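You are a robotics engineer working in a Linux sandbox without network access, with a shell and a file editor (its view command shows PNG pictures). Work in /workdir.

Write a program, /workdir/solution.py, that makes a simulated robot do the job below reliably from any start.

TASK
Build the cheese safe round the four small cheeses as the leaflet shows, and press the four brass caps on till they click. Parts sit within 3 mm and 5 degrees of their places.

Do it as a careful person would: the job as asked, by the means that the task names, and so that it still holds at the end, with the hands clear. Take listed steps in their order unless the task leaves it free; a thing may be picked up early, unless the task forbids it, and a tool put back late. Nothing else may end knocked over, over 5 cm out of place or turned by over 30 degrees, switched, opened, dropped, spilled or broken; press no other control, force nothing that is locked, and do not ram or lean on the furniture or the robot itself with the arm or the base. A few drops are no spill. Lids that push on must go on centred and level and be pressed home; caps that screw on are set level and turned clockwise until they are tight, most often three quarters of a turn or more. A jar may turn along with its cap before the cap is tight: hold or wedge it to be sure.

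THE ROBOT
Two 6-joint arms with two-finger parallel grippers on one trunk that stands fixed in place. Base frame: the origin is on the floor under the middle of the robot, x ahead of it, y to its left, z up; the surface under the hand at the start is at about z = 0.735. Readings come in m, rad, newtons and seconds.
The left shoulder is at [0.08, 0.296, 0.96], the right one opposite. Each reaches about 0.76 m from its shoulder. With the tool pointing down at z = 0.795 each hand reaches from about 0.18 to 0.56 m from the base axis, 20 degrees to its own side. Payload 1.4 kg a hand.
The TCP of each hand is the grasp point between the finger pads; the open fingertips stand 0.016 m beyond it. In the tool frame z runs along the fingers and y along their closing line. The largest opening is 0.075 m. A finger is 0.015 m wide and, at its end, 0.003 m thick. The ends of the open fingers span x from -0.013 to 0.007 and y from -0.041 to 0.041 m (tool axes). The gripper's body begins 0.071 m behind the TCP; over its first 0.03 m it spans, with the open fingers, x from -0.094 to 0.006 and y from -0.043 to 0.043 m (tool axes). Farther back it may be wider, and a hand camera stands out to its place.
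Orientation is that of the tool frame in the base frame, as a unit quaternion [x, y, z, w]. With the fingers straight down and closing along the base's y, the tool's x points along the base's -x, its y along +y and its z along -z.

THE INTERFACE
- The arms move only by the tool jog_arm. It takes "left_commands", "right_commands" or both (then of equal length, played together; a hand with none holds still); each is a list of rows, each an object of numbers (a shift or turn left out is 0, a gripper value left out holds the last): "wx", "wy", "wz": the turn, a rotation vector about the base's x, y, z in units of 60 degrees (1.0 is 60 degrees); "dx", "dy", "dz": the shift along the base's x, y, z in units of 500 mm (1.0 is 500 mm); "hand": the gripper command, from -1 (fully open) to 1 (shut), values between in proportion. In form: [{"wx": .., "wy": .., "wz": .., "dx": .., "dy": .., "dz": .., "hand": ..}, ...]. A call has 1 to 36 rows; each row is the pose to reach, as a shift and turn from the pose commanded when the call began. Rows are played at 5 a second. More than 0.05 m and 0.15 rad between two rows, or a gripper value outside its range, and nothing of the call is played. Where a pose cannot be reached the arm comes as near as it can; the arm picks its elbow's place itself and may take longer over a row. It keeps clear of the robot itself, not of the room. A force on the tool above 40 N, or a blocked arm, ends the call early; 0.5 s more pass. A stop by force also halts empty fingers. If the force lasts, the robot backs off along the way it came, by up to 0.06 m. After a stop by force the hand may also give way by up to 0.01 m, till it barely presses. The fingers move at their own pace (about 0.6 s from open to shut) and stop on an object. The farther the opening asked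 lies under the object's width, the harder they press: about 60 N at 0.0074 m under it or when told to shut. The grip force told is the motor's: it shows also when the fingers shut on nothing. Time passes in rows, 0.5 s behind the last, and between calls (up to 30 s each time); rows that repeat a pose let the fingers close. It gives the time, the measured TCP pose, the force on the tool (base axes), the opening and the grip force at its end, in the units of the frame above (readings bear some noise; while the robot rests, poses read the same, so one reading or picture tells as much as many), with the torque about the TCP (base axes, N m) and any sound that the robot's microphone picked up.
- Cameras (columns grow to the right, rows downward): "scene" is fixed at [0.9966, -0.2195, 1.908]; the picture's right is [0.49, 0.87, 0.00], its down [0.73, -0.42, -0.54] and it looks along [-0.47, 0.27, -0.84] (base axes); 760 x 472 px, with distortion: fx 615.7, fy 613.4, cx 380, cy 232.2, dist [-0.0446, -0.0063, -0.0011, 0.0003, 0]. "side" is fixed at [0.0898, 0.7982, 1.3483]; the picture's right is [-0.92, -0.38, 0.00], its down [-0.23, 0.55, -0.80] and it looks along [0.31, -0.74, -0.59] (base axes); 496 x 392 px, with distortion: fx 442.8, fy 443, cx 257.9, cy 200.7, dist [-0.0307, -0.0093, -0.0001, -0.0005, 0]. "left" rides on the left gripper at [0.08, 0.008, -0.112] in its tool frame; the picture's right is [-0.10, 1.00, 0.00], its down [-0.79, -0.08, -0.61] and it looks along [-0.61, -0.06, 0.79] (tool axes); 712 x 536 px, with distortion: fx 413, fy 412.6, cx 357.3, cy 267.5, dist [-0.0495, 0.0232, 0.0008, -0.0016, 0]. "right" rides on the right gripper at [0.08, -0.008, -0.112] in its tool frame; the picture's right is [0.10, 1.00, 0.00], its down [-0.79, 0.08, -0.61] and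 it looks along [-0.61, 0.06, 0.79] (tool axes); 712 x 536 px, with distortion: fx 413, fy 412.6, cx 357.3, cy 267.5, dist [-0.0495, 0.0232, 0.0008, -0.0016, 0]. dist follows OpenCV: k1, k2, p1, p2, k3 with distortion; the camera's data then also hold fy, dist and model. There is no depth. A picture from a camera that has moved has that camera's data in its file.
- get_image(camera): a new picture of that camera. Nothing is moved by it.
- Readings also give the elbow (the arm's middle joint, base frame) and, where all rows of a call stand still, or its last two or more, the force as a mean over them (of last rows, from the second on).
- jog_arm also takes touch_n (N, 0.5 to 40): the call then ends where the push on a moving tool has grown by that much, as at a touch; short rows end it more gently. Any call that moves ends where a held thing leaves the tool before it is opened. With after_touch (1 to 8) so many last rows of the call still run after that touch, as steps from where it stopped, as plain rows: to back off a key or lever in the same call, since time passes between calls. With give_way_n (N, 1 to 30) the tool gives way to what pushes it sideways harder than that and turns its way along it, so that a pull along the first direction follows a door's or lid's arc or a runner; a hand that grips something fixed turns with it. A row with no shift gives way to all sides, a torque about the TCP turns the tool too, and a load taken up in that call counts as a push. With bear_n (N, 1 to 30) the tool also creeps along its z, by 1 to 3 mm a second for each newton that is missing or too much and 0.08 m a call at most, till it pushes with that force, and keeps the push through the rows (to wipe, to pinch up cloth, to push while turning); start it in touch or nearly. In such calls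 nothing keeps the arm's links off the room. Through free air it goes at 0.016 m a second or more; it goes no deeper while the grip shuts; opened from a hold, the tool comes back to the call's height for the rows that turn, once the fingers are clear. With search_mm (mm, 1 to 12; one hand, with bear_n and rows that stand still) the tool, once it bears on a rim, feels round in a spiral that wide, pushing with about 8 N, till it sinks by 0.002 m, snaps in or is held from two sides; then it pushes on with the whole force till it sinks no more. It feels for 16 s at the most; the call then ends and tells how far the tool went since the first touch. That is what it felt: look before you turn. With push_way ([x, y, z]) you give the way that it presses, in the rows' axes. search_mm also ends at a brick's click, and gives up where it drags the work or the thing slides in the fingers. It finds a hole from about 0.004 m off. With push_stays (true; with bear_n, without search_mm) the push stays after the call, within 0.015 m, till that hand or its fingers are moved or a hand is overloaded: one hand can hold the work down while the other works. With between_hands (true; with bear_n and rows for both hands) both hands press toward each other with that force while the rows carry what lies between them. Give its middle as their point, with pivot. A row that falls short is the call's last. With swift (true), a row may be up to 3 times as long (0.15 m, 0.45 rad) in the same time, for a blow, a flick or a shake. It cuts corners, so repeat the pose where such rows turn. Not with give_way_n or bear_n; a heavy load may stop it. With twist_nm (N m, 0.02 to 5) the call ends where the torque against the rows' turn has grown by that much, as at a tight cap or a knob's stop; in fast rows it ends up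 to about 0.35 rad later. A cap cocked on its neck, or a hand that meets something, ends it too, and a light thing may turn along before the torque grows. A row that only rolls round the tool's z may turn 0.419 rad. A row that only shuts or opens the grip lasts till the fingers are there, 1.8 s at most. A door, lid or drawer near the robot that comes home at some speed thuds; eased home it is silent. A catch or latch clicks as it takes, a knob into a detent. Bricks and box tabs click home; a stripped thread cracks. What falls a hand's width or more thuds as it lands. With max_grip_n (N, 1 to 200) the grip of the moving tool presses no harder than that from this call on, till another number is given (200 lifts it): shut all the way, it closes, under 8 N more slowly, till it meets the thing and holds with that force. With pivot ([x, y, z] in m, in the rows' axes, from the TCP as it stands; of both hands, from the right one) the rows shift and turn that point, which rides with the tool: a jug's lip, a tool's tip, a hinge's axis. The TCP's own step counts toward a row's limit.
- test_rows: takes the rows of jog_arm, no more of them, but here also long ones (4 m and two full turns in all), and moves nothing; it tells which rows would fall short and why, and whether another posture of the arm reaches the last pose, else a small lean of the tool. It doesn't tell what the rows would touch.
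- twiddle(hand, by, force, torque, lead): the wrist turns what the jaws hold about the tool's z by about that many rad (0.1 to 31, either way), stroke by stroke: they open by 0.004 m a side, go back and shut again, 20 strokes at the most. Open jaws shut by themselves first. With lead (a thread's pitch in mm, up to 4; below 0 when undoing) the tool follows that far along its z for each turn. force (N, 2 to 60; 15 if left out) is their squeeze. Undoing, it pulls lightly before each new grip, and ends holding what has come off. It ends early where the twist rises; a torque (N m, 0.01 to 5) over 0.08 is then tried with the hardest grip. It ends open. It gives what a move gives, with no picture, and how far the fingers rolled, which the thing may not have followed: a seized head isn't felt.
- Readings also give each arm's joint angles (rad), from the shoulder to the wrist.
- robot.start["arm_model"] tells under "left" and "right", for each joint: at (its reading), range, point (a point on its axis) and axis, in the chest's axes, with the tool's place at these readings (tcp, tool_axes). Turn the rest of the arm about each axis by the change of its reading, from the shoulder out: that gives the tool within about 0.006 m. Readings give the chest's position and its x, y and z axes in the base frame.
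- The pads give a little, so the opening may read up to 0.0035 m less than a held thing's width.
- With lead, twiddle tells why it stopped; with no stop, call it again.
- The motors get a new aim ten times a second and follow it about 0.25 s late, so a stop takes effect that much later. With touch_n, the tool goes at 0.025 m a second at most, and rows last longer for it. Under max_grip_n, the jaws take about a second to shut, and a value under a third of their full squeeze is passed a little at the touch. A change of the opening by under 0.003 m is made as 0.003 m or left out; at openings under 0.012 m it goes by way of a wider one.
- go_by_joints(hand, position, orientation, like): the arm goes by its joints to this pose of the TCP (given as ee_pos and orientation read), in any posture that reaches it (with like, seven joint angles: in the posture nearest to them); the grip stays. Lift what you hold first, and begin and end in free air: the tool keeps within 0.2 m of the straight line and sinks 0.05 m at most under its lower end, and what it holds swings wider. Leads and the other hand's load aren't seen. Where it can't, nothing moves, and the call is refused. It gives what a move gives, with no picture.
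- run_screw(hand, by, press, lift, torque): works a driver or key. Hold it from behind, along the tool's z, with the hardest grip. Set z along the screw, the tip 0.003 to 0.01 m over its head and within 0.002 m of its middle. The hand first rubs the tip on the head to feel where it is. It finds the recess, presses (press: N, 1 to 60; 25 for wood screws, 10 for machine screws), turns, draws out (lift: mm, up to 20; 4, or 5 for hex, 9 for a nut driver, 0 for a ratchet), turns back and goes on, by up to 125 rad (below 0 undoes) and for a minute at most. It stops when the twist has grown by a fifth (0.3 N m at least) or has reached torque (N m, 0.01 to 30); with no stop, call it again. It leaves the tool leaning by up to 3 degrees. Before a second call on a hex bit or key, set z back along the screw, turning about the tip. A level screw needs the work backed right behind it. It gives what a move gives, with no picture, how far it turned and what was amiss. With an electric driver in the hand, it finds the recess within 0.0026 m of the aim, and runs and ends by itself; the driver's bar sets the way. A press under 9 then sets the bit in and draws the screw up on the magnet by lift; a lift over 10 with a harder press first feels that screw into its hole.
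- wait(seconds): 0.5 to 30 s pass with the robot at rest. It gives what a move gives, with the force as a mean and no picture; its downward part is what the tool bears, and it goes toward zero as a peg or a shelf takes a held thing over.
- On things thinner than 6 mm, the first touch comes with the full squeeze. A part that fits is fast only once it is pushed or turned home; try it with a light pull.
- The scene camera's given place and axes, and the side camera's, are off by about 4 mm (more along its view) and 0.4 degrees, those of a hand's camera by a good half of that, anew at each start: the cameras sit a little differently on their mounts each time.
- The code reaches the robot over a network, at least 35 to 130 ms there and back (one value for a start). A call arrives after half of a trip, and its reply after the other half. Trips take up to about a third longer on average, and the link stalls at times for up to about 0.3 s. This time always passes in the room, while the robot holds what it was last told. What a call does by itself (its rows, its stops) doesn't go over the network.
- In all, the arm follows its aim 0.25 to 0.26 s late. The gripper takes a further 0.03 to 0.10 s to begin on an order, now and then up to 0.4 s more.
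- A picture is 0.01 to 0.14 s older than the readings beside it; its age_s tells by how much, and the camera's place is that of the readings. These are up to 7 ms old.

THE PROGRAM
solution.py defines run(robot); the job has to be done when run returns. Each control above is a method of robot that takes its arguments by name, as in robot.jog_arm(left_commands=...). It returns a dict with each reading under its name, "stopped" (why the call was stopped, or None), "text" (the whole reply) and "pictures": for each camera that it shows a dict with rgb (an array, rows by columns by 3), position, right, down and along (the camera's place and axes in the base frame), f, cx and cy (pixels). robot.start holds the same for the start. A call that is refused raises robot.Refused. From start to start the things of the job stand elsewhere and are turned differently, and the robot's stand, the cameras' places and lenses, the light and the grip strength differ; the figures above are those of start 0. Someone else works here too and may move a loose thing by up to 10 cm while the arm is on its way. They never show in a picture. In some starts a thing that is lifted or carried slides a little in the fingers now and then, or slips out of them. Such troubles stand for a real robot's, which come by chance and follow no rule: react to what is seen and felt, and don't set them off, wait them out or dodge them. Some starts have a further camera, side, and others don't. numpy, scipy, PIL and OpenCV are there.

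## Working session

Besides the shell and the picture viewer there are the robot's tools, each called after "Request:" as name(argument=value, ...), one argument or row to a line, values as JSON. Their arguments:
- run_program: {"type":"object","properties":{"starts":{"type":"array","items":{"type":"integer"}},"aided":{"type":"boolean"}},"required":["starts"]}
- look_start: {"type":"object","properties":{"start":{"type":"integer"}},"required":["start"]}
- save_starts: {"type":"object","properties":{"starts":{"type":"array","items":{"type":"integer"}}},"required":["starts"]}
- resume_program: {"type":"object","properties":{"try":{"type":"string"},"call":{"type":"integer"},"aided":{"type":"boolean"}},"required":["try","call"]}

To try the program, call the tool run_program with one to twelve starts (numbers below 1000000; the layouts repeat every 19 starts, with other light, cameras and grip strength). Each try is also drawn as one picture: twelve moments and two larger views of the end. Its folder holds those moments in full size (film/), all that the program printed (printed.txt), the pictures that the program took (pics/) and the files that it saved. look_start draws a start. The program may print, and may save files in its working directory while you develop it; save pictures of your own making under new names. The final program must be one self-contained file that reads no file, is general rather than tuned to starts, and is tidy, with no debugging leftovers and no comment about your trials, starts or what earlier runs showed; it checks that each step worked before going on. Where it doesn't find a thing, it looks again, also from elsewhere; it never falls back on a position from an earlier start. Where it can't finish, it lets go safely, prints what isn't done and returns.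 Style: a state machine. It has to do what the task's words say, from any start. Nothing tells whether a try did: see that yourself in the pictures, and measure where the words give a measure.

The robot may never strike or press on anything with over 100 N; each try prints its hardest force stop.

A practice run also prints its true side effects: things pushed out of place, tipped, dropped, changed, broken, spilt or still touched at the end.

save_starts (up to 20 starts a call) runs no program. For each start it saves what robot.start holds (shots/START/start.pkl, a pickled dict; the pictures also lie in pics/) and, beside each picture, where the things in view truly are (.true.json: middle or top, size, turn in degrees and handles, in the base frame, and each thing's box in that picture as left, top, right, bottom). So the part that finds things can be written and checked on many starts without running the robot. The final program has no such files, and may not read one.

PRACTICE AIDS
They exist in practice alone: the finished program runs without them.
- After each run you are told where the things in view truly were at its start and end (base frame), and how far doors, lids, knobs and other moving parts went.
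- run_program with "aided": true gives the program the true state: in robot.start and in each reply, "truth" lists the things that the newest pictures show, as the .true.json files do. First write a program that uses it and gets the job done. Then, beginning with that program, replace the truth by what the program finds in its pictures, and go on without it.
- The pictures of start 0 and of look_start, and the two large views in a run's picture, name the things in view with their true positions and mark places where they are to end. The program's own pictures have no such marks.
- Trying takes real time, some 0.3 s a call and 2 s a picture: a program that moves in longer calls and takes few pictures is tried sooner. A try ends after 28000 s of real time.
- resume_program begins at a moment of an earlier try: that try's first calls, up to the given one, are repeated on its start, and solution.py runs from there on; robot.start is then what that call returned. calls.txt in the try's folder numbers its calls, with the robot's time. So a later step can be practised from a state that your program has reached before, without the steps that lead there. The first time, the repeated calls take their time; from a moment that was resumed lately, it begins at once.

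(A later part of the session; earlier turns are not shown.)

```bash
cat /tmp/cmp.txt; ps aux | grep -c python; wc -l /workdir/src/*.py; cat /tmp/patch_d.py
```

```text
old 12 runs  cpu/look 0.20
  cheese n107 xy mean 0.80 p50 0.64 p90 1.14 p97 1.54 max 10.9 >2mm 1 | z p90 1.3 | yaw p90 0.0
  post   n 36 xy mean 0.79 p50 0.66 p90 1.38 p97 1.66 max 2.1 >2mm 1 | z p90 1.6 | yaw p90 1.5
  panel  n291 xy mean 1.88 p50 1.30 p90 3.80 p97 6.18 max 11.9 >2mm 93 | z p90 1.7 | yaw p90 0.9
  roof   n 20 xy mean 0.98 p50 0.96 p90 1.49 p97 1.84 max 2.2 >2mm 1 | z p90 2.1 | yaw p90 0.3
  cap    n 18 xy mean 0.79 p50 0.76 p90 1.18 p97 1.30 max 1.3 >2mm 0 | z p90 1.1 | yaw p90 0.0
4
    18 /workdir/src/00_head.py
    99 /workdir/src/10_math.py
   168 /workdir/src/20_solids.py
   123 /workdir/src/25_parts.py
    50 /workdir/src/26_hand.py
    82 /workdir/src/30_camera.py
   107 /workdir/src/40_fit.py
    94 /workdir/src/45_seek.py
   201 /workdir/src/50_belief.py
   315 /workdir/src/60_arm.py
   381 /workdir/src/70_cell.py
   283 /workdir/src/75_plan.py
   481 /workdir/src/80_build.py
  2402 total
def _ld(self,cov):
    b=slice(self.block.start+self.SLOP.start,self.block.stop); self.belief.cov[b,b]+=cov
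Chain.loosen=_ld
Chain.wobble=lambda self,k: np.diag((k*self.SLOP_SIZE)**2)
def extra(cell,cam,thing,node,cov):
    J=cell.belief.relative(cam,thing)[1][:,node.block][:,-6:]; return J@cov@J.T
def STUDY(self, picture, *wanted):
    eye, members = self.cameras[picture.camera], [m for t in self.things for m in t.members]
    shares = {t: self.in_view(picture, t) for t in self.known() if t in wanted or t.kind in LANDMARKS and t not in members}
    worth = {t: share * LANDMARKS.get(t.kind, 0.2) / max(0.2, np.linalg.norm(t.T[:3, 3] - eye.T[:3, 3]))
             for t, share in shares.items() if share > (0.15 if t in wanted else 0.25)}
    order = sorted(worth, key=worth.get, reverse=True); seen={}; arm=eye.parent
    for k,t in enumerate(order):
        if k<4 or t in wanted:
            slips=[]
            if arm and t.kind in('base','roof') and not isinstance(t.parent,Arm) and not any(seen.values()) and shares[t]>0.25:
                slips=[(arm,arm.wobble(k)) for k in(3,9)]
            seen[t]=see(self,picture,t,0.72 if t in wanted and t.kind!='base' else 0.62,slips)
    for t in wanted:
        if seen.get(t) is False and t.kind!='base':
            held=isinstance(t.parent,Arm)
            slips=[(t,t.play(s)) for s in((2,6,14) if held and t.kind in LANDMARKS else (2,6))]
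            if held and t.parent is not arm: slips=[(t.parent,t.parent.wobble(3))]+slips
            if held and t.parent is arm and getattr(self,'watched',None) is t: slips=[]
            seen[t]=see(self,picture,t,0.55,slips if held or not t.home else [])
    self.watched=next((t for t in wanted if seen.get(t) and isinstance(t.parent,Arm) and t.parent is not arm),None)
    return seen
def see(self, picture, thing, least, slips=()):
    def merit(fit): return fit.share * (fit.surprise < 30)
    cam=self.cameras[picture.camera]
    fit, more = self.match(picture, thing), None
    for node,cov in slips:
        other = self.match(picture, thing, extra(self,cam,thing,node,cov)) if merit(fit) < 0.8 else fit
        if merit(other) > max(0.66, merit(fit) + 0.12): fit, more = other, (node,cov)
    if merit(fit) > least:
        if more: more[0].loosen(more[1])
        self.belief.learn(cam, thing, fit.information, fit.evidence)
    return bool(merit(fit) > least)
class Fit:
    """What a picture tells of a pose: information and evidence about its change from the expected one."""

    def __init__(self, picture, visible, expected, cov, rng, rough=0.0):
        self.T, self.share, self.count, self.surprise = expected, 0.0, 0, 0.0
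        edges = visible(expected)
        if len(edges) < 8:
            return
        root = np.linalg.cholesky(cov + np.eye(6) * 1e-14)
        T = search_pose(picture, edges, expected, root, rng)
        prior, glare = np.linalg.inv(cov + np.eye(6) * 1e-14), 0.0
        blur = np.hypot(1, max(rough,0.25*MM) * picture.focal[0] / np.percentile(apply(T, edges[:, AT])[:, 2], 25))
        for turn, reach in enumerate(np.array([2, 1, 0.5, 0]) + 1.5 * blur):
            if turn < 2:
                edges = visible(T)
                if len(edges) < 8:
                    return
            outline = Outline(picture, edges, T)
            offset, clear = find_edges(picture, outline, reach)
            now = pose_step(inv(expected) @ T)
            wanted = offset + outline.slope @ now
            for _ in range(4):
                weight = clear / (1 + ((wanted - outline.slope @ now - glare) / (0.4 * reach)) ** 2) ** 2
                weight /= (0.35 * blur) ** 2 * (3 + weight.sum() / 25)       # neighbouring samples share their errors
                common = weight / (weight.sum() + (0.3 * blur) ** -2)        # all edges may show a little too far out or in
                pull = (outline.slope - common @ outline.slope) * weight[:, None]
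                self.information, self.evidence = pull.T @ outline.slope, pull.T @ wanted
                now = np.linalg.solve(prior + self.information, self.evidence)
                glare = common @ (wanted - outline.slope @ now)
            T = expected @ step_pose(now)
        self.T, self.edges = T, edges
        self.miss, self.glare = wanted - outline.slope @ now - glare, glare
        self.found = (clear > 0.3) & (np.abs(self.miss) < blur)
        self.count, self.share = len(edges), self.found @ outline.weigh(root)[1]
        self.surprise, self.misfit = now @ prior @ now, np.where(self.found, np.abs(self.miss) / blur, 1).mean()
```

```bash
cd /workdir; cat src/70_cell.py
```

```text
# ---------------------------------------------------------------- the table as the robot knows it

KIT = {"base": 1, "roof": 1, "holder": 1, "panel": 4, "stand": 1, "post": 4, "leaflet": 1, "rack": 1, "cheese": 4, "cap": 4}
TURNS = {SHAPES["rack"]: (range(0, 180, 30), 8), SHAPES["bare cap"]: (range(0, 360, 45), 16),
         SHAPES["cheese"]: ((0,), 0.1), SHAPES["leaflet"]: ((-4, 0, 4), 3)}
LANDMARKS = {"base": 3.0, "roof": 2.0, "panel": 1.0, "rack": 0.8, "post": 0.5}      # how surely each is fitted
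PATCHES = spots(np.arange(0.23, 0.84, 0.05), np.arange(-0.5, 0.51, 0.05), TABLE + 0.01)
CHART = np.stack(np.meshgrid(np.arange(120) * 0.01, np.arange(200) * 0.01 - 1, indexing="ij"), -1)


class Thing(Frame):
    def __init__(self, belief, kind):
        super().__init__(belief, np.eye(4), spread(1, 1))
        self.kind, self.shape = kind, SHAPES[kind]
        self.known = self.sure = self.home = False          # found, seen from near by, in its place
        self.glances = 0                                    # spent on it since it was last found
        self.handy = False                                  # will be within reach when its turn comes
        self.members, self.whole = [], None                 # the parts that stand fast in it, and its shape with them

    @property
    def looks(self):
        return self.whole if self.members else self.shape

    def carry(self, members):
        self.members, self.whole = members, joined(self.shape, [(t.local, t.shape) for t in members])

    @property
    def middle(self):
        return apply(self.T, self.shape.middle)

    def play(self, size):
        """The covariance of a slip by about this many mm: in the fingers if it is held, else where it stands."""
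        if isinstance(self.parent, Arm):
            A, cov = adjoint(inv(self.local)), spread(np.array([1, 0.2, 1]) * size, np.array([0.4, 1.5, 0.4]) * size)
        else:
            A = adjoint(inv(self.T) @ pose(None, self.middle))
            cov = spread(np.array([1, 1, 0.3]) * size, np.array([0.3, 0.3, 1.5]) * size)
        return A @ cov @ A.T


class Cell:
    """The robot, its cameras and the things before it."""

    def __init__(self, robot):
        self.robot, self.belief, self.rng = robot, Belief(), np.random.default_rng(0)
        self.arms = {side: Arm(self, side) for side in SIDES}
        self.left, self.right = self.arms.values()
        self.left.other, self.right.other = self.right, self.left
        self.cameras, self.lenses = {}, {}
        self.things = [Thing(self.belief, kind) for kind, count in KIT.items() for _ in range(count)]
        for name, data in robot.start["pictures"].items():
            self.lenses[name] = Picture(name, data)
            if name in SIDES:
                self.cameras[name] = Frame(self.belief, MOUNTS[name], spread(np.array([1.3, 1.3, 3]), 0.22), self.arms[name])
            else:
                self.cameras[name] = Frame(self.belief, self.lenses[name].given, spread(np.array([4, 4, 8]), 0.4))
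        self.imagined, self.dropped, self.unseen = [], [], np.ones(len(PATCHES), bool)
        self.last_loss, self.snaps = PATCHES.mean(0), 0
        self.ground = 0.16 + 3 * np.maximum(CHART[..., 0] - 0.6, 0)

    def call(self, control, **arguments):
        """Uses a control of the robot, and counts the snaps that it hears."""
        try:
            reply = getattr(self.robot, control)(**arguments)
        except self.robot.Refused as refusal:
            raise Trouble(str(refusal)) from refusal
        self.snaps += any(sound in str(reply.get("heard")) for sound in ("snap", "click"))
        return reply

    def known(self, *kinds):
        return [t for t in self.things if t.known and (not kinds or t.kind in kinds)]

    def obstacles(self, ignore=()):
        gone = {place.kind for place in self.imagined}
        there = [t for t in self.known() if t not in ignore and t.kind not in gone and not isinstance(t.parent, Arm)]
        return [(t.T, t.shape) for t in there] + [(place.seats()[0], SHAPES[place.kind]) for place in self.imagined]

    @contextlib.contextmanager
    def when_filled(self, steps):
        """Plans made meanwhile reckon with the safe as it will stand after some steps."""
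        self.imagined = sum(steps, [])
        try:
            yield
        finally:
            self.imagined = []

    def chart(self):
        """Sets how low the arms may go. They keep high until the tall things are known, and always away from the kit."""
        sure = [t for t in self.known() if t.sure]
        kinds = {t.kind for t in sure}
        if {"holder", "stand"} <= kinds:
            away = np.min([np.linalg.norm(CHART - t.middle[:2], axis=-1) - t.shape.radius for t in sure], 0)
            ground = np.maximum(away - 0.1, -0.004) + 3 * np.maximum(CHART[..., 0] - 0.6, 0) * ("leaflet" not in kinds)
            self.ground = np.minimum(self.ground, ground)
        if "leaflet" in kinds:
            self.ground = np.minimum(self.ground, 0.16)

    def floor(self, P):
        i, j = (np.clip((P[..., k] - CHART[0, 0, k]) / 0.01, 0, CHART.shape[k] - 1).astype(int) for k in (0, 1))
        return TABLE + self.ground[i, j]

    def shoot(self, camera):
        return Picture(camera, self.call("get_image", camera=camera)["pictures"][camera])

    def blockers(self, but=None, postures=None):
        """All that may hide a thing from a camera: (pose, shape) pairs."""
        found = [(t.T, t.shape) for t in self.known() if not but or t not in (but, *but.members)]
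        for arm in self.arms.values():
            F = arm.frames((postures or {}).get(arm, arm.q))
            found += [(F[-1], hand_shape(round(arm.opening / MM)))] + [(F[k], shape) for k, shape in LIMBS]
        return found

    def sight(self, picture, camera_pose, shape, blockers):
        """A function that tells which edges of a shape the picture shows, at a pose in the camera's axes."""
        others = [(inv(T) @ camera_pose, other) for T, other in blockers]

        def visible(T):
            E = shape.seen_from(inv(T)[:3, 3])
            P = apply(T, E[:, AT])
            shown = picture.shows(P)
            return E[shown][~hidden(others, P[shown])]
        return visible

    def see_fingers(self, picture):
        """Learns from the fingers' outline how a hand's camera sits on it."""
        arm, camera = self.arms[picture.camera], self.cameras[picture.camera]
        edges = hand_shape(round(arm.opening / MM, 1)).edges
        fit = Fit(picture, lambda T: edges, inv(camera.local), self.belief.doubt(camera, arm), self.rng)
        if fit.share > 0.6:
            self.belief.learn(camera, arm, fit.information * 0.5, fit.evidence * 0.5)
        return fit

    def match(self, picture, thing, more=0):
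        camera = self.cameras[picture.camera]
        visible = self.sight(picture, camera.T, thing.looks, self.blockers(thing))
        return Fit(picture, visible, self.belief.relative(camera, thing)[0], self.belief.doubt(camera, thing) + more,
                   self.rng, thing.shape.rough)

    def in_view(self, picture, thing):
        """The share of a thing's edges that the picture should show."""
        camera = self.cameras[picture.camera]
        T = self.belief.relative(camera, thing)[0]
        if not picture.shows(apply(T, thing.looks.balls[::7, :3])).any():
            return 0.0
        shown = self.sight(picture, camera.T, thing.looks, self.blockers(thing))(T)
        return len(shown) / np.clip(len(thing.looks.seen_from(inv(T)[:3, 3])), 1, 300) * (len(shown) >= 14)

    def look(self, camera, *wanted):
        return self.study(self.shoot(camera), *wanted)

    def study(self, picture, *wanted):
        """Learns from a few landmarks and the wanted things in a picture. Tells for each in sight whether it was found."""
        eye, members = self.cameras[picture.camera], [m for t in self.things for m in t.members]
        shares = {t: self.in_view(picture, t) for t in self.known() if t in wanted or t.kind in LANDMARKS and t not in members}
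        worth = {t: share * LANDMARKS.get(t.kind, 0.2) / max(0.2, np.linalg.norm(t.T[:3, 3] - eye.T[:3, 3]))
                 for t, share in shares.items() if share > (0.15 if t in wanted else 0.25)}
        order = sorted(worth, key=worth.get, reverse=True)
        seen = {t: self.see(picture, t, 0.72 if t in wanted else 0.62) for k, t in enumerate(order) if k < 4 or t in wanted}
        slips = {t: (2, 6, 14) if isinstance(t.parent, Arm) and t.kind in LANDMARKS else (2, 6) for t in wanted}
        return {t: found or t in wanted and self.see(picture, t, 0.55, slips[t]) for t, found in seen.items()}

    def see(self, picture, thing, least, slips=()):
        """Fits one thing and learns from it. It may have slipped by some mm, if it fits much better that way."""
        def merit(fit):
            return fit.share * (fit.surprise < 30)

        fit, more = self.match(picture, thing), 0
        for slip in map(thing.play, slips):
            other = self.match(picture, thing, slip) if merit(fit) < 0.8 else fit
            if merit(other) > max(0.66, merit(fit) + 0.12):
                fit, more = other, slip
        if merit(fit) > least:
            thing.loosen(more)
            self.belief.learn(self.cameras[picture.camera], thing, fit.information, fit.evidence)
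        return bool(merit(fit) > least)

    def unexplained(self, picture):
        """The pixels that no known thing accounts for."""
        back, mask = inv(self.cameras[picture.camera].T), np.zeros(picture.rgb.shape[:2], np.uint8)
        for T, shape in self.blockers():
            for solid in shape.solids:
                P = apply(back @ T, solid.corners)
                if P[:, 2].min() > 0.02 and np.abs(picture.project(P)).max() < 1e4:
                    cv2.fillConvexPoly(mask, cv2.convexHull(picture.project(P).astype(np.int32)), 1)
        return cv2.dilate(mask, np.ones((3, 3))) == 0

    def best_pose(self, picture, clue, seed, blockers):
        """Fits a shape near a seed, in all the turns that colours don't tell apart. Gives the best fit's merit and pose.
        A lying cap is tried once more from that pose, as its two ends look much alike."""
        eye, shape, cap = self.cameras[picture.camera].T, clue.shape, clue.shape is SHAPES["bare cap"]
        visible, (turns, yaw) = self.sight(picture, eye, shape, blockers), TURNS.get(shape, ((0,), 5))

        def tried(T, turn, sideways, yaw):
            middle = apply(T, shape.middle)
            T = pose(rz(turn * DEG), middle) @ moved(T, -middle)
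            fit = Fit(picture, visible, inv(eye) @ T, clue.doubt(T, sideways, yaw), self.rng, shape.rough)
            if fit.count <= 0.4 * len(shape.seen_from(inv(fit.T)[:3, 3])):
                return 0.0, T
            return fit.share - 0.1 * fit.misfit + (0.25 * hollowness(picture, fit.T) if cap else 0), eye @ fit.T

        fits = [tried(seed, turn, 0.8 * clue.step / MM, yaw) for turn in (turns if not cap or lean(seed) > 1 else (0,))]
        merit, T = max(fits, key=lambda fit: fit[0])
        if cap and lean(seed) > 1 and merit > 0.5:
            fits += [tried(T, turn, 1.2, 8) for turn in (0, 90, 180, 270)]
        return max(fits, key=lambda fit: fit[0])

    def near(self, picture, thing):
        return np.linalg.norm(thing.middle - self.cameras[picture.camera].T[:3, 3]) < 0.4 + 1.2 * thing.shape.radius

    def seek(self, picture, kind, former):
        """Looks all over a picture, and at some former poses, for the missing things of a kind. Takes in those that it finds."""
        missing = [t for t in self.things if t.kind == kind and not t.known]
        if not missing or kind not in CLUES:
            return
        eye, unexplained, blockers, found = self.cameras[picture.camera].T, self.unexplained(picture), self.blockers(), []
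        for clue in CLUES[kind]:
            seeds = clue.seeds(picture, eye, unexplained, TABLE_TOP)[:len(missing) + 3]
            for score, seed in seeds + [(0.0, T) for T in former if abs(lean(T) - lean(clue.rest)) < 0.3]:
                merit, T = self.best_pose(picture, clue, seed, blockers)
                if merit > 0.55 and merit + 0.5 * score > clue.worth:
                    found.append((merit + 0.5 * score, T, clue))
        for merit, T, clue in sorted(found, key=lambda entry: -entry[0]):
            core = apply(T, clue.shape.middle + 0.7 * (clue.shape.balls[:, :3] - clue.shape.middle))
            decoy = self.guesses_at(kind, apply(T, clue.shape.middle), 0.02) > (5 if picture.camera in SIDES else 0)
            if missing and not decoy and clearance(np.c_[core, 0 * core[:, 0]][None], self.obstacles())[0] > 0:
                self.take_in(picture, missing.pop(0), clue, T)
                note("  found", kind, apply(T, clue.shape.middle), round(merit, 2))

    def guesses_at(self, kind, spot, within):
        """How often a thing of this kind has been guessed at a spot, and dropped."""
        return sum(k == kind and np.linalg.norm(spot - other) < within for k, other in self.dropped)

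    def take_in(self, picture, thing, clue, T):
        """Enters a thing that has been found. A cap is so small that it has to be found twice."""
        eye = self.cameras[picture.camera]
        thing.reset(T, clue.doubt(T, 15, 12))
        fit = Fit(picture, self.sight(picture, eye.T, clue.shape, self.blockers()), inv(eye.T) @ T, clue.doubt(T, 2, 2), self.rng,
                  clue.shape.rough)
        if fit.count:
            self.belief.learn(eye, thing, fit.information, fit.evidence)
        thing.shape, thing.known, thing.sure, thing.glances = clue.shape, True, False, 0
        plain = self.near(picture, thing) and fit.share > 0.7 and self.in_view(picture, thing) > 0.6
        if thing.kind == "leaflet" or plain and (thing.kind != "cap" or self.guesses_at("cap", thing.middle, 0.008)):
            self.confirm(thing)

    def confirm(self, thing):
        """A thing has been seen from near by. The parts that stand in it now count one by one."""
        thing.shape, thing.sure, thing.glances = SHAPES[thing.kind], True, 0
        kind, poses = ROWS.get(thing.kind, (None, ()))
        for part, local in zip((t for t in self.things if t.kind == kind), poses):
            part.reset(local, spread(np.array([0.7, 0.7, 0.4]), 0.6), thing)
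            part.known = part.sure = True

    def lose(self, thing):
        thing.known = thing.sure = thing.handy = False
        self.unseen[:], self.last_loss = True, thing.middle

    def misplace(self, thing, origin):
        """A part has left the hand. A post or panel may have slid back to where it stood."""
        self.lose(thing)
        if thing.kind in ("post", "panel") and np.linalg.norm((thing.T - origin)[:2, 3]) < 0.03:
            thing.reset(origin, spread(2, 2))
            thing.known = True

    def follow(self, base):
        """The fixed camera looks whether the safe has been shifted, and finds it again."""
        picture, eye = self.shoot("scene"), self.cameras["scene"].T
        if self.in_view(picture, base) < 0.3 or self.see(picture, base, 0.6):
            return False
        visible, doubt = self.sight(picture, eye, base.looks, self.blockers(base)), CLUES["base"][0].doubt(base.T, 18, 12)
        ways = np.arange(-2, 3) * 0.04
        fits = [Fit(picture, visible, inv(eye) @ moved(base.T, way), doubt, self.rng) for way in spots(ways, ways, 0)]
        best = max(fits, key=lambda fit: fit.share * (fit.count > 60))
        if best.share * (best.count > 60) < 0.68 or apart(base.T, eye @ best.T)[0] < 0.008:
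            return False
        base.local = eye @ best.T
        base.loosen(CLUES["base"][0].doubt(base.T, 5, 3))
        self.see(picture, base, 0.6)
        return True

    def check(self, thing):
        """Looks closely at a thing that is only guessed. What no close look confirms is dropped."""
        thing.glances += 1
        self.glance(thing.middle, thing)
        if thing.known and not thing.sure and thing.glances > 3:
            self.dropped += [(thing.kind, thing.middle)] * 3
            self.lose(thing)

    def scan(self, picture):
        """Takes stock in a picture: checks what was only seen from afar, and seeks what is missing."""
        eye = self.cameras[picture.camera]
        guessed = [t for t in self.known() if not t.sure and self.near(picture, t) and self.in_view(picture, t) > 0.6]
        seen = self.study(picture, *(t for t in guessed if t.kind not in ("rack", "cheese", "cap")))
        if np.trace(self.belief.doubt(None, eye)[3:, 3:]) > (1.5 * DEG) ** 2 and self.known("base"):
            return
        for thing in guessed:
            if seen.get(thing) and thing.kind != "rack":
                self.confirm(thing)
            else:
                self.lose(thing)
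                self.dropped.append((thing.kind, thing.middle))
                note("  again", thing.kind, thing.middle)
        former = [t.T for t in guessed if t.kind == "cap"]
        for kind in KIT:
            self.seek(picture, kind, former if kind == "cap" else [])
        if picture.camera in SIDES:
            self.unseen &= ~self.in_sight(self.arms[picture.camera], self.arms[picture.camera].q, PATCHES)
        self.chart()

    def in_sight(self, arm, q, P, but=None):
        """Which points a hand's camera sees well from a posture."""
        eye = arm.frames(q)[-1] @ self.cameras[arm.side].local
        P = apply(inv(eye), P)
        good = self.lenses[arm.side].shows(P, 25) & (np.linalg.norm(P, axis=1) < 0.4 + (1.2 * but.shape.radius if but else 0.1))
        good[good] = ~hidden([(inv(T) @ eye, shape) for T, shape in self.blockers(but, {arm: q})], P[good])
        return good

    def glance(self, spot, thing=None, arms=None):
        """Brings an empty hand to where its camera sees a spot, or a thing there, and most of what else is in doubt."""
        guessed = [t for t in self.known() if not t.sure]
        others = np.vstack([PATCHES[self.unseen], *(t.middle + UP * t.shape.radius for t in guessed)])
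        worth = np.r_[np.full(self.unseen.sum(), 0.01), np.full(len(guessed), 0.15)]
        own = apply(thing.T, thing.shape.balls[::1 + len(thing.shape.balls) // 40, :3]) if thing else spot[None]
        marks = [t for t in self.known("base", "roof") if t is not thing]
        views = []
        for arm in arms or [arm for arm in self.arms.values() if not arm.held]:
            for q in self.vantages(arm, spot, (0.3, 0.36) if thing is None or thing.shape.radius < 0.1 else (0.36, 0.46))[:40]:
                merit = 4 * self.in_sight(arm, q, own, thing).mean() + self.in_sight(arm, q, others) @ worth - arm.stride(arm.q, q)
                merit += 0.5 * max((self.in_sight(arm, q, t.T[:3, 3] + 0.08 * np.c_[CORNERS, (0.3,) * 4], t).mean() for t in marks), default=0)
                views.append((merit, arm, q))
        for _, arm, q in sorted(views, key=lambda view: -view[0])[:4]:
            try:
                arm.travel(q)
            except NoWay:
                continue
            return self.scan(self.shoot(arm.side))

    def vantages(self, arm, spot, ranges=(0.2, 0.25, 0.32, 0.42)):
        """Free postures from which a hand's camera sees a spot just past the fingertips; the nearer ones first."""
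        way, slope, far, roll = (a.ravel() for a in np.meshgrid(np.arange(0, 360, 20) * DEG, np.arange(15, 80, 15) * DEG,
                                                                ranges, np.arange(-80, 81, 40) * DEG))
        R = rz(way) @ ry(slope) @ np.array([[0, 0, 1.0], [1, 0, 0], [0, 1, 0]]) @ rz(roll)
        eyes = spot - R[:, :, 2] * far[:, None]
        q, spare = arm.joints_for(pose(R @ rx(-15 * DEG), eyes) @ inv(self.cameras[arm.side].local), 1)
        order = [k for k in np.argsort(far + self.rng.uniform(0, 0.15, len(far))) if spare[k] > 0.12][:260]
        return q[order][arm.room(q[order], WIDEST) > 0.03] if order else q[:0]

    def information(self, arm, q, thing, origin):
        """What a hand's camera would tell of a thing from a posture, in the axes of a pose."""
        eye, lens = arm.frames(q)[-1] @ self.cameras[arm.side].local, self.lenses[arm.side]
        T = inv(eye) @ thing.T
        edges = self.sight(lens, eye, thing.looks, self.blockers(thing, {arm: q}))(T)
        if len(edges) < 14:
            return np.zeros((6, 6))
        slope = Outline(lens, edges, T).slope @ adjoint(inv(thing.T) @ origin)
        return slope.T @ slope / (0.5 + len(edges) / 100)

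    def watch(self, arm, thing, carrier, spot, anew=False):
        """Brings an empty hand to where its camera best tells how a thing lies to its carrier, at a spot."""
        origin = pose(None, spot)
        A = adjoint(inv(origin) @ thing.T)
        prior = np.linalg.inv(9 * A @ self.belief.doubt(carrier, thing) @ A.T + spread(0.7, 0.7))
        scale = np.array([1, 1, 0.3, 0.03, 0.03, 0.06]) ** 2

        def doubt_after(q):
            own = self.information(arm, q, thing, origin)
            rest = self.information(arm, q, carrier, origin) + np.linalg.inv(spread(3, 0.7))
            after = np.linalg.inv(prior + own @ np.linalg.solve(own + rest, rest))
            return np.sqrt(np.diag(after) @ scale) + 0.1 * MM * arm.stride(arm.q, q) * (-1 if anew else 1)

        stay = [arm.q] if arm.room(arm.q[None])[0] > 0.025 and not anew else []
        for q in sorted(stay + list(self.vantages(arm, spot)[:36]), key=doubt_after)[:3]:
            try:
                if arm.stride(arm.q, q) > 0:
                    arm.travel(q, False)
                return True
            except NoWay:
                continue
        return False
```

```bash
cd /workdir; cat src/80_build.py
```

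```text
# ---------------------------------------------------------------- the job

MOST_STEPS, MOST_MISHAPS, MOST_ROUNDS, MOST_STROKES = 900, 40, 6, 8
TONGUE, PITCH = np.array([0.0635, 0, 0]), 5 * DEG


class Builder:
    """The state machine: each state is a method that does one step, checks it and returns the next state."""

    def __init__(self, cell):
        self.cell, self.steps, self.yard, self.eyes = cell, [], None, []
        self.move = self.arm = self.thing = self.how = None
        self.resume = self.overview             # the state that goes on after a mishap
        self.mishaps = self.retries = self.fumbles = self.rounds = self.strokes = self.snaps = 0
        self.weary = False                      # it gives up as soon as the hands are empty

    def run(self):
        state = self.begin
        for count in range(MOST_STEPS + 30):
            try:
                state = state()
            except Trouble as trouble:
                print("mishap:", trouble)
                self.mishaps, self.retries, state = self.mishaps + 1, self.retries + 1, self.recover
            self.weary = count > MOST_STEPS or self.mishaps > MOST_MISHAPS
            if state is None or self.weary and not (self.arm and self.arm.held):
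                break
        self.finish()

    # -- finding the parts

    def begin(self):
        """Takes stock in the first pictures."""
        cell = self.cell
        for name in SIDES:
            cell.see_fingers(cell.lenses[name])
        for name in sorted(cell.lenses, key=lambda name: (name in SIDES, name)):
            cell.scan(cell.lenses[name])
        return self.overview

    def overview(self):
        """With both arms out of the way, the fixed cameras look for what is missing; each hand's camera finds its bearings."""
        cell, self.rounds = self.cell, self.rounds + 1
        if self.rounds > MOST_ROUNDS:
            return None
        self.resume, cell.dropped, cell.unseen[:] = self.survey, [], True
        for arm in cell.arms.values():
            arm.rest()
        for name in cell.lenses:
            if name not in SIDES:
                cell.scan(cell.shoot(name))
        for arm, base in itertools.product(cell.arms.values(), cell.known("base")):
            cell.glance(base.middle, base, [arm])
        return self.survey

    def survey(self):
        """The hands' cameras look closely at what is only guessed, and all over the table for what is missing."""
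        cell, self.resume = self.cell, self.survey
        guessed = [t for t in cell.known() if not t.sure]
        if guessed:
            cell.check(guessed[0])
        elif len(cell.known()) < len(cell.things) and cell.unseen.any():
            k = np.argmin(np.linalg.norm(PATCHES - cell.last_loss, axis=1) + 9 * ~cell.unseen)
            cell.unseen[k] = False
            cell.glance(PATCHES[k])
        elif self.steps:
            return self.choose
        elif len(cell.known()) < len(cell.things) and self.rounds < 2 or len(cell.known("base", "rack", "roof")) < 3:
            return self.overview
        else:
            base = cell.known("base")[0]
            self.steps, self.yard = places(base), yard(base, *cell.known("roof", "rack"))
            return self.choose
        return self.survey

    # -- choosing

    def choose(self):
        """Picks the next move of the leaflet's next step."""
        self.resume = self.choose
        for place in self.steps[-1]:
            if place.thing and place.open:
                return self.clinch
        at = self.stage()
        if at is None:
            return None
        self.move = move = self.early_move(at) or self.next_move(at)
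        if move is None:
            return self.overview
        self.arm, self.thing, self.how = move.arm, move.thing, move.how
        note(*describe(self))
        return self.reach

    def stage(self):
        """Which of the leaflet's steps is due; None after the last."""
        return next((k for k, step in enumerate(self.steps) if any(place.open for place in step)), None)

    def loose(self, kind):
        return [t for t in self.cell.known(kind) if not t.home]

    def early_move(self, at):
        """A part that the growing safe would put out of reach is fetched before."""
        for k in range(at, len(self.steps)):
            for thing in self.loose(self.steps[k][0].kind):
                if thing.kind in ("cheese", "cap") and not thing.handy:
                    with self.cell.when_filled(self.steps[:k + 1]):
                        thing.handy = can_take(self.cell, thing)
                    if not thing.handy and can_take(self.cell, thing):
                        move = detour(self.cell, thing, self.steps[:k + 1], self.yard)
                        if np.isfinite(move.cost):
                            return move
        return None

    def next_move(self, at):
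        """A part that sits askew in a place is set again first. Else the hardest open place gets the part that suits it best.
        Where no part can go straight there, one goes by way of another place or of a spot on the table, or is raked nearer."""
        cell, step, kind, whim = self.cell, self.steps[at], self.steps[at][0].kind, 0.7 * self.retries
        free = [place for place in step if not place.thing]
        askew = [Move(cell, [t], place, whim=whim) for place in free for t in self.loose(kind)
                 if np.linalg.norm((t.T - place.seats()[0])[:2, 3]) < 0.025]
        moves = askew or [Move(cell, self.loose(kind), place, whim=whim) for place in free]
        if kind in ("post", "panel") and self.loose(kind):
            moves = [m if np.isfinite(m.cost) else Move(cell, [p.thing for p in step if p.thing], m.place) for m in moves]
        good = [m for m in moves if np.isfinite(m.cost)]
        if good:
            return max(good, key=lambda m: (m.thing.home, m.cost))
        for thing in self.loose(kind) if kind not in ("post", "panel") else ():
            move = detour(cell, thing, self.steps[:at + 1], self.yard)
            if not np.isfinite(move.cost) and kind == "cap" and self.strokes < MOST_STROKES:
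                move = Stroke(cell, thing, whim + 0.2 * self.strokes)
            if np.isfinite(move.cost):
                return move
        return None

    # -- taking a part

    def approach(self, grip):
        """Brings the hand, opened just enough, above a grip."""
        arm, how = self.arm, self.how
        if how.wide < arm.opening or arm.room(arm.q[None], how.wide)[0] > 0.005:
            arm.grip(how.wide)
        arm.travel(arm.above(self.thing.T @ grip, how.lift + 0.015))
        if how.wide > arm.opening + 0.002:
            arm.grip(how.wide)

    def reach(self):
        """From above the part, makes sure that it is still where it was. Every third try trusts the other views."""
        cell, arm, thing, before = self.cell, self.arm, self.thing, self.thing.T
        self.approach(self.move.grip)
        picture = cell.shoot(arm.side)
        if thing.kind == "cap" and thing.T[2, 3] < TABLE + 0.02:
            doubted = cell.in_view(picture, thing) > (0.6 if self.move.place else 0.95)
        else:
            doubted = cell.study(picture, thing).get(thing) is False and not thing.home
        if doubted and self.retries % 3 < 2:
            thing.sure = False
            cell.scan(picture)
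        way, turn = apart(before @ self.move.grip, thing.T @ self.move.grip)
        note("reach", thing.known, thing.sure, round(way / MM, 1), round(turn / DEG, 1))
        easy = np.isfinite(awkwardness(arm, (thing.T @ self.move.grip)[None], self.how.wide, [thing], 0)[0])
        if thing.known and thing.sure and way < 0.008 and turn < 12 * DEG and easy:
            return self.grasp if self.move.place else self.rake
        self.retries += 1
        return self.survey

    def rake(self):
        """Draws a cap over the table under the fingers, and looks where it has got to."""
        cell, arm, T = self.cell, self.arm, self.thing.T @ self.move.grip
        self.strokes, self.resume = self.strokes + 1, self.survey
        arm.line(moved(T, UP * 0.016))
        arm.settle(moved(T, UP * 0.016), np.zeros(3), 2 * MM, 2, 0.7)
        cell.lose(self.thing)
        arm.line(T, 0.006)
        note("rake", (arm.T - T)[:3, 3] / MM, arm.force)
        arm.line(moved(T, self.move.way), 0.005)
        note("raked", (arm.T - T)[:3, 3] / MM, arm.force)
        arm.withdraw(0.05)
        cell.scan(cell.shoot(arm.side))
        return self.survey

    def close_in(self, grip):
        arm, thing = self.arm, self.thing
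        arm.line(moved(thing.T @ grip, UP * 0.007))
        self.cell.look(arm.side, thing)
        miss = arm.settle(thing.T @ grip, np.zeros(3), 1.5 * MM, 3, 0.7)
        arm.grip(0, self.how.force)
        note("grasp miss", miss / MM, "opening", round(arm.opening / MM, 1), arm.squeeze)
        if not self.holding():
            thing.loosen(thing.play(3))
            raise Trouble("missed the " + thing.kind)

    def clicked(self):
        """Whether a cap has clicked since it was picked up."""
        return self.thing.kind == "cap" and self.cell.snaps > self.snaps

    def holding(self):
        return -0.005 < self.arm.opening - self.how.width < 0.008

    def grasp(self):
        arm, thing, how, move = self.arm, self.thing, self.how, self.move
        self.close_in(move.grip)
        for place in sum(self.steps, []):
            if place.thing is thing:
                place.empty()
        move.origin, self.snaps, self.fumbles = thing.T, self.cell.snaps, 0
        thing.hand_to(arm)
        arm.held, thing.shape = thing, SHAPES.get("shaded " + thing.kind, thing.shape)
        thing.local = inv(move.hold) @ move.grip @ thing.local
        thing.local[1, 3] -= apply(thing.local, move.hold[:3, 3])[1]
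        thing.loosen(thing.play(1.2) + spread(0.3, 0.8))
        self.resume = self.reconsider
        arm.withdraw(how.lift)
        self.cell.look(arm.side, thing)
        note("in hand", pose_step(thing.local @ move.hold) * U)
        return self.resume

    # -- putting a part

    def reconsider(self):
        """Picks the seat for the load as it lies in the fingers. A load that has none, or has failed often, is put back."""
        cell, thing, move = self.cell, self.thing, self.move
        if isinstance(move.place, Station) and self.fumbles < 2 and move.revise([move.place]):
            return self.set_down
        free, slots = [place for place in self.steps[self.stage()] if place.kind == thing.kind and not place.thing], free_slots(cell, thing)
        stations = [] if slots and not (self.weary and self.fumbles % 3 == 2) else [Station(free_poses(cell, thing, self.yard))]
        for choice in (free, stations, slots) if self.fumbles % 6 < 4 and not self.weary else (stations, slots, free):
            if move.revise(choice):
                note("reconsider", type(move.place).__name__, self.seat()[:3, 3], move.turn, move.short)
                return self.set_down if choice is stations else self.carry
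        raise Trouble("no place for the " + thing.kind + " is within reach")

    def seat(self):
        return self.move.place.seats()[self.move.turn]

    def tool_at(self, height):
        """Where the tool is when its load is this high above the seat."""
        return moved(self.seat(), UP * height) @ inv(self.thing.local)

    def offset(self):
        return pose_step(inv(self.seat()) @ self.thing.T)

    def height(self, point=(0, 0, 0)):
        """How high a point of the part is above the seat."""
        return apply(inv(self.seat()) @ self.thing.T, point)[2]

    def sight_load(self, *cameras, seen=()):
        """Looks how the part lies to its carrier. Tells for each thing in sight whether any camera has found it."""
        seen = dict(seen)
        for camera in cameras:
            for thing, found in self.cell.look(camera, self.thing, self.move.place.carrier.thing).items():
                seen[thing] = found or seen.get(thing, False)
            note("   offset", self.offset() * U, true_error(self))
        return seen

    def let_go(self, opening):
        self.thing.hand_to(None)
        self.arm.held, self.arm.claims = None, []
        self.arm.grip(opening, self.how.force)

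    def set_down(self):
        """Puts the load on the table, and looks how it has come to lie."""
        cell, arm, thing = self.cell, self.arm, self.thing
        arm.travel(arm.above(self.tool_at(self.move.short), HOVER))
        cell.look(arm.side, thing)
        arm.line(self.tool_at(self.move.short), 0.008)
        arm.settle(self.tool_at(self.move.short), np.zeros(3), 3 * MM, 1, 0.7)
        self.resume = self.survey
        cell.misplace(thing, self.seat())
        self.let_go(self.how.wide)
        arm.withdraw(0.05)
        cell.scan(cell.shoot(arm.side))
        return self.survey

    def carry(self):
        """Brings the load above its place, and the other hand to where its camera sees both: to several spots, if doubt is left."""
        cell, arm, thing, move, place = self.cell, self.arm, self.thing, self.move, self.move.place
        arm.travel(arm.above(self.tool_at(place.entry), max(HOVER, place.near)))
        thing.loosen(thing.play(0.5))
        self.sight_load(arm.side)
        arm.steer(arm.above(self.tool_at(place.entry), place.near))
        arm.claims = [arm.joints_for(self.tool_at(h))[0] for h in (place.entry, place.entry / 2, 0)]
        spot, carrier, seen = self.seat()[:3, 3] + UP * (place.entry + 0.01), place.carrier.thing, {}
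        for view in range(3):
            self.eyes = [arm.other.side] * cell.watch(arm.other, thing, carrier, spot, view + self.retries > 0) + [arm.side]
            seen = self.sight_load(*self.eyes, seen=seen)
            note("doubt", np.sqrt(np.linalg.eigvalsh(cell.belief.doubt(carrier, thing)[:2, :2]).max()) / MM)
            if np.linalg.eigvalsh(cell.belief.doubt(carrier, thing)[:2, :2]).max() < (0.45 * MM) ** 2:
                break
        if not any(found for t, found in seen.items() if t.home or t.kind == "base") and cell.follow(cell.known("base")[0]):
            raise Trouble("the safe has been shifted")
        if not seen.get(thing, self.retries > 0 and self.holding()):
            raise Trouble("lost sight of the " + thing.kind)
        turn = move.turn
        if not move.revise([place]):
            raise Trouble("the " + thing.kind + " lies badly in the fingers")
        if move.turn != turn:
            return self.carry
        if thing.kind == "panel" and not isinstance(place, Slot):
            return self.slot_in
        return self.tuck if thing.kind in ("rack", "post") else self.lower

    def push(self, T, point, force):
        return self.arm.pushing(self.arm.joints_for(T)[0], apply(T, point), force)

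    def tuck(self):
        """A square foot into a square hole: tilted, one corner dips in, slides into the hole's corner, and the rest follows."""
        arm, thing, seat = self.arm, self.thing, self.seat()
        half, tilt, dip = {"post": (6, 10 * DEG, -0.001), "rack": (55.5, 7 * DEG, -0.007)}[thing.kind]

        def at(corner, height, back, tilt):
            low, way = np.r_[corner * half * MM, 0], unit(np.r_[corner, 0])
            T = pose(rot(np.cross(UP, way) * tilt), low - way * back + UP * (self.move.place.entry + height))
            return seat @ T @ pose(None, -low) @ inv(thing.local)

        costs = awkwardness(arm, np.array([at(c, 0, 0, tilt) for c in CORNERS]), self.how.width, [thing], -1)
        corner = CORNERS[np.argmin(costs + self.cell.rng.uniform(0, 0.3 + self.retries, 4))]
        tip, way = apply(thing.local, np.r_[corner * half * MM, 0]), seat[:3, :3] @ unit(np.r_[corner, 0])
        arm.line(at(corner, 0.006, 0.0045, tilt))
        arm.settle(at(corner, 0.006, 0.0045, tilt), tip, 1.2 * MM, 3, 0.7)
        arm.steer(self.push(at(corner, dip, 0.0045, tilt), tip, -3 * UP), step=0.004)
        arm.jiggle(self.push(at(corner, dip, 0, tilt), tip, 3 * way - 3.5 * UP), 0.5)
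        note("slide", self.offset() * U, arm.force)
        arm.steer(self.push(at(corner, min(dip, -0.003), 0, 0), tip, 1.5 * way - 5 * UP), step=0.006)
        note("right", self.offset() * U, arm.force)
        return self.press_home

    def dip(self, aim, point, within, depth):
        """Lines a point of the load up just above where it lies at the pose aim (given from the seat), and lets it sink."""
        arm, thing = self.arm, self.thing
        for _ in range(5):
            tip = apply(thing.local, point)
            start = arm.nodded(arm.joints_for(self.seat() @ aim @ inv(thing.local))[0], tip, -0.005)
            arm.settle(arm.frames(start)[-1], tip, 0.6 * within, 4, 0.7)
            self.sight_load(*self.eyes)
            tip, height = apply(thing.local, point), self.height(point) - apply(aim, point)[2]
            miss = apply(inv(self.seat()) @ arm.frames(arm.nodded(arm.q, tip, height))[-1], tip) - apply(aim, point)
            note("miss", miss / MM, round(height / MM, 1))
            if height > 0.017:
                raise Trouble("the " + thing.kind + " is caught on something")
            if np.linalg.norm(miss[:2]) < within:
                break
        arm.steer(arm.nodded(arm.joints_for_reported(arm.aim), tip, height + depth), step=0.003)
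        note("nod", (apply(inv(self.seat()) @ thing.T, point) - apply(aim, point)) / MM, arm.force)

    def lower(self):
        within = {"cheese": 1.8, "roof": 1.5}.get(self.thing.kind, 1.3) * MM
        self.dip(shift(0, 0, self.move.place.entry), np.zeros(3), within, 0.007)
        return self.press_home

    def slot_in(self):
        """A panel goes in tilted: first one tongue, then the other, each a little clear of its groove's floor."""
        arm, thing, entry = self.arm, self.thing, self.move.place.entry

        def aim(low, end):
            return pose(ry(low * PITCH), end * (TONGUE - (0.0017, 0, 0)) + UP * entry) @ pose(None, -end * TONGUE)

        tools = np.array([self.seat() @ aim(low, low) @ inv(thing.local) for low in (1, -1)])
        low = (1, -1)[np.argmin(awkwardness(arm, tools, self.how.width, [thing], -1) + self.cell.rng.uniform(0, 0.3 + self.retries, 2))]
        arm.steer(arm.above(self.tool_at(entry), 0.014), step=0.008)
        for end in (low, -low):
            self.dip(aim(low, end), end * TONGUE, 1.1 * MM, 0.009)
            if self.height(end * TONGUE) > entry - 0.004:
                arm.jiggle(self.push(moved(self.seat() @ aim(low, end), -0.006 * UP) @ inv(thing.local), apply(thing.local, end * TONGUE), -UP), 0.7)
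                note("jiggle", self.height(end * TONGUE) / MM, arm.force)
            if self.height(end * TONGUE) > entry - 0.003:
                raise Trouble("the panel rests on a post")
        arm.jiggle(arm.joints_for(self.tool_at(entry - 0.02))[0], 0.4)
        note("level", self.offset() * U, arm.force)
        arm.line(self.tool_at(self.move.short + 0.004), 0.008)
        return self.press_home

    def press_home(self):
        arm, thing, short = self.arm, self.thing, self.move.short
        force = {"cheese": 1.5, "cap": 2, "panel": 4}.get(thing.kind, 7) * (short == 0)
        arm.jiggle(self.push(self.tool_at(short), thing.local[:3, 3], -force * UP), 0.6)
        note("press", self.offset() * U, arm.force)
        arm.steer(arm.joints_for(self.tool_at(max(short, self.height())))[0], step=0.008)
        thing.loosen(thing.play(1))
        self.sight_load(*self.eyes)
        if self.height() > self.move.place.slack or np.linalg.norm(self.offset()[:2]) > 0.007:
            raise Trouble("the " + thing.kind + " did not go down")
        return self.release

    def release(self):
        self.resume, self.move.origin = self.inspect, self.thing.T
        self.let_go(self.how.ajar)
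        self.arm.withdraw(0.04)
        return self.inspect

    def inspect(self):
        """Looks, from new sides if need be, whether the part sits in its place."""
        cell, thing, place, carrier = self.cell, self.thing, self.move.place, self.move.place.carrier.thing
        high = (self.move.short + place.proud) / 2
        thing.reset(inv(carrier.T) @ moved(self.seat(), UP * high), spread(np.array([1.5, 1.5, 1.5 + high / MM]), 2), carrier)
        seen = self.sight_load(*self.eyes).get(thing)
        for arm in (self.arm, self.arm.other):
            if not (seen and place.suits(self.offset())) and cell.watch(arm, thing, carrier, thing.middle, True):
                seen = self.sight_load(arm.side).get(thing) or seen
        if not seen and not self.clicked():
            cell.misplace(thing, self.move.origin)
            return self.survey
        if place.suits(self.offset()) or self.clicked():
            place.fill(thing, self.seat())
            self.retries, self.rounds, cell.dropped = 0 if thing.home else self.retries, 1, []
            return self.choose
        self.resume = self.choose
        raise Trouble("the " + thing.kind + " sits askew")

    def clinch(self):
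        """Takes a cap anew from above, and presses harder and harder until it clicks."""
        cell, place = self.cell, next(place for place in self.steps[-1] if place.thing and place.open)
        self.thing, self.how = thing, how = place.thing, HANDLING["cap"]
        if not self.clicked():
            place.presses += 1
            upright = 4 * lean(how.grips @ pose(DOWN)) ** 2 + cell.rng.uniform(0, place.presses - 1, len(how.grips))
            costs = {arm: cost_to_take(arm, thing, how, thing.T) + upright for arm in cell.arms.values()}
            self.arm = arm = min(costs, key=lambda arm: costs[arm].min())
            grip = how.grips[costs[arm].argmin()]
            note("clinch", arm.side, costs[arm].min(), lean(grip @ pose(DOWN)) / DEG)
            self.approach(grip)
            cell.look(arm.side, thing)
            self.close_in(grip)
            q = arm.q
            for force in (10, 16, 22, 27, 32, 36):
                if not self.clicked():
                    arm.steer(arm.pushing(q, thing.T[:3, 3], -force * UP), step=0.012)
                    note("clinch", force, (arm.T - arm.frames(q)[-1])[:3, 3] / MM, arm.force)
            arm.steer(q, step=0.015)
            arm.grip(how.ajar)
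            arm.withdraw(0.04)
        if not self.clicked():
            raise Trouble("the cap did not click")
        place.done, self.retries = True, 0
        return self.choose

    # -- mishaps and the end

    def recover(self):
        """The hand backs off. A load that it still holds is tried again; one that is gone is sought."""
        arm, thing = self.arm, self.thing
        for each in self.cell.arms.values():
            each.claims = []
            if not each.aim_known:
                each.set_aim()
        if arm is None:
            return self.resume
        with contextlib.suppress(Trouble):
            if self.retries > 1 or arm.room(arm.q[None])[0] < min(0.01, arm.room(arm.q[None], ignore=[arm.other])[0]):
                arm.other.rest(False)
        over = arm.held and np.linalg.norm(self.offset()[:2]) < 0.03
        if arm.held and not self.holding():
            thing.hand_to(None)
            arm.held, self.resume = None, self.inspect if over and isinstance(self.move.place, Place) else self.survey
            if self.resume == self.survey:
                self.cell.misplace(thing, self.move.origin)
        if over and arm.held and self.clicked():
            return self.release
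        if arm.held:
            self.fumbles += 1
            thing.loosen(thing.play(2))
        elif arm.opening < self.how.ajar - 0.003:
            arm.grip(self.how.ajar)
        if over and arm.held and self.height() < self.move.place.entry + HOVER:
            arm.withdraw(self.move.place.entry + HOVER + 0.005 - self.height())
        elif not arm.held and arm.room(arm.q[None], ignore=[arm.other])[0] < 0.01:
            arm.withdraw(0.03)
        return self.resume

    def finish(self):
        """Takes the hands away, and tells what is not done."""
        for arm in self.cell.arms.values():
            with contextlib.suppress(Trouble):
                arm.rest()
        left = collections.Counter(place.kind for place in sum(self.steps or places(None), []) if not place.done)
        print("Not done: " + ", ".join(f"{count} x {kind}" for kind, count in left.items()) if left else "The cheese safe is built.")


def run(robot):
    Builder(Cell(robot)).run()
```

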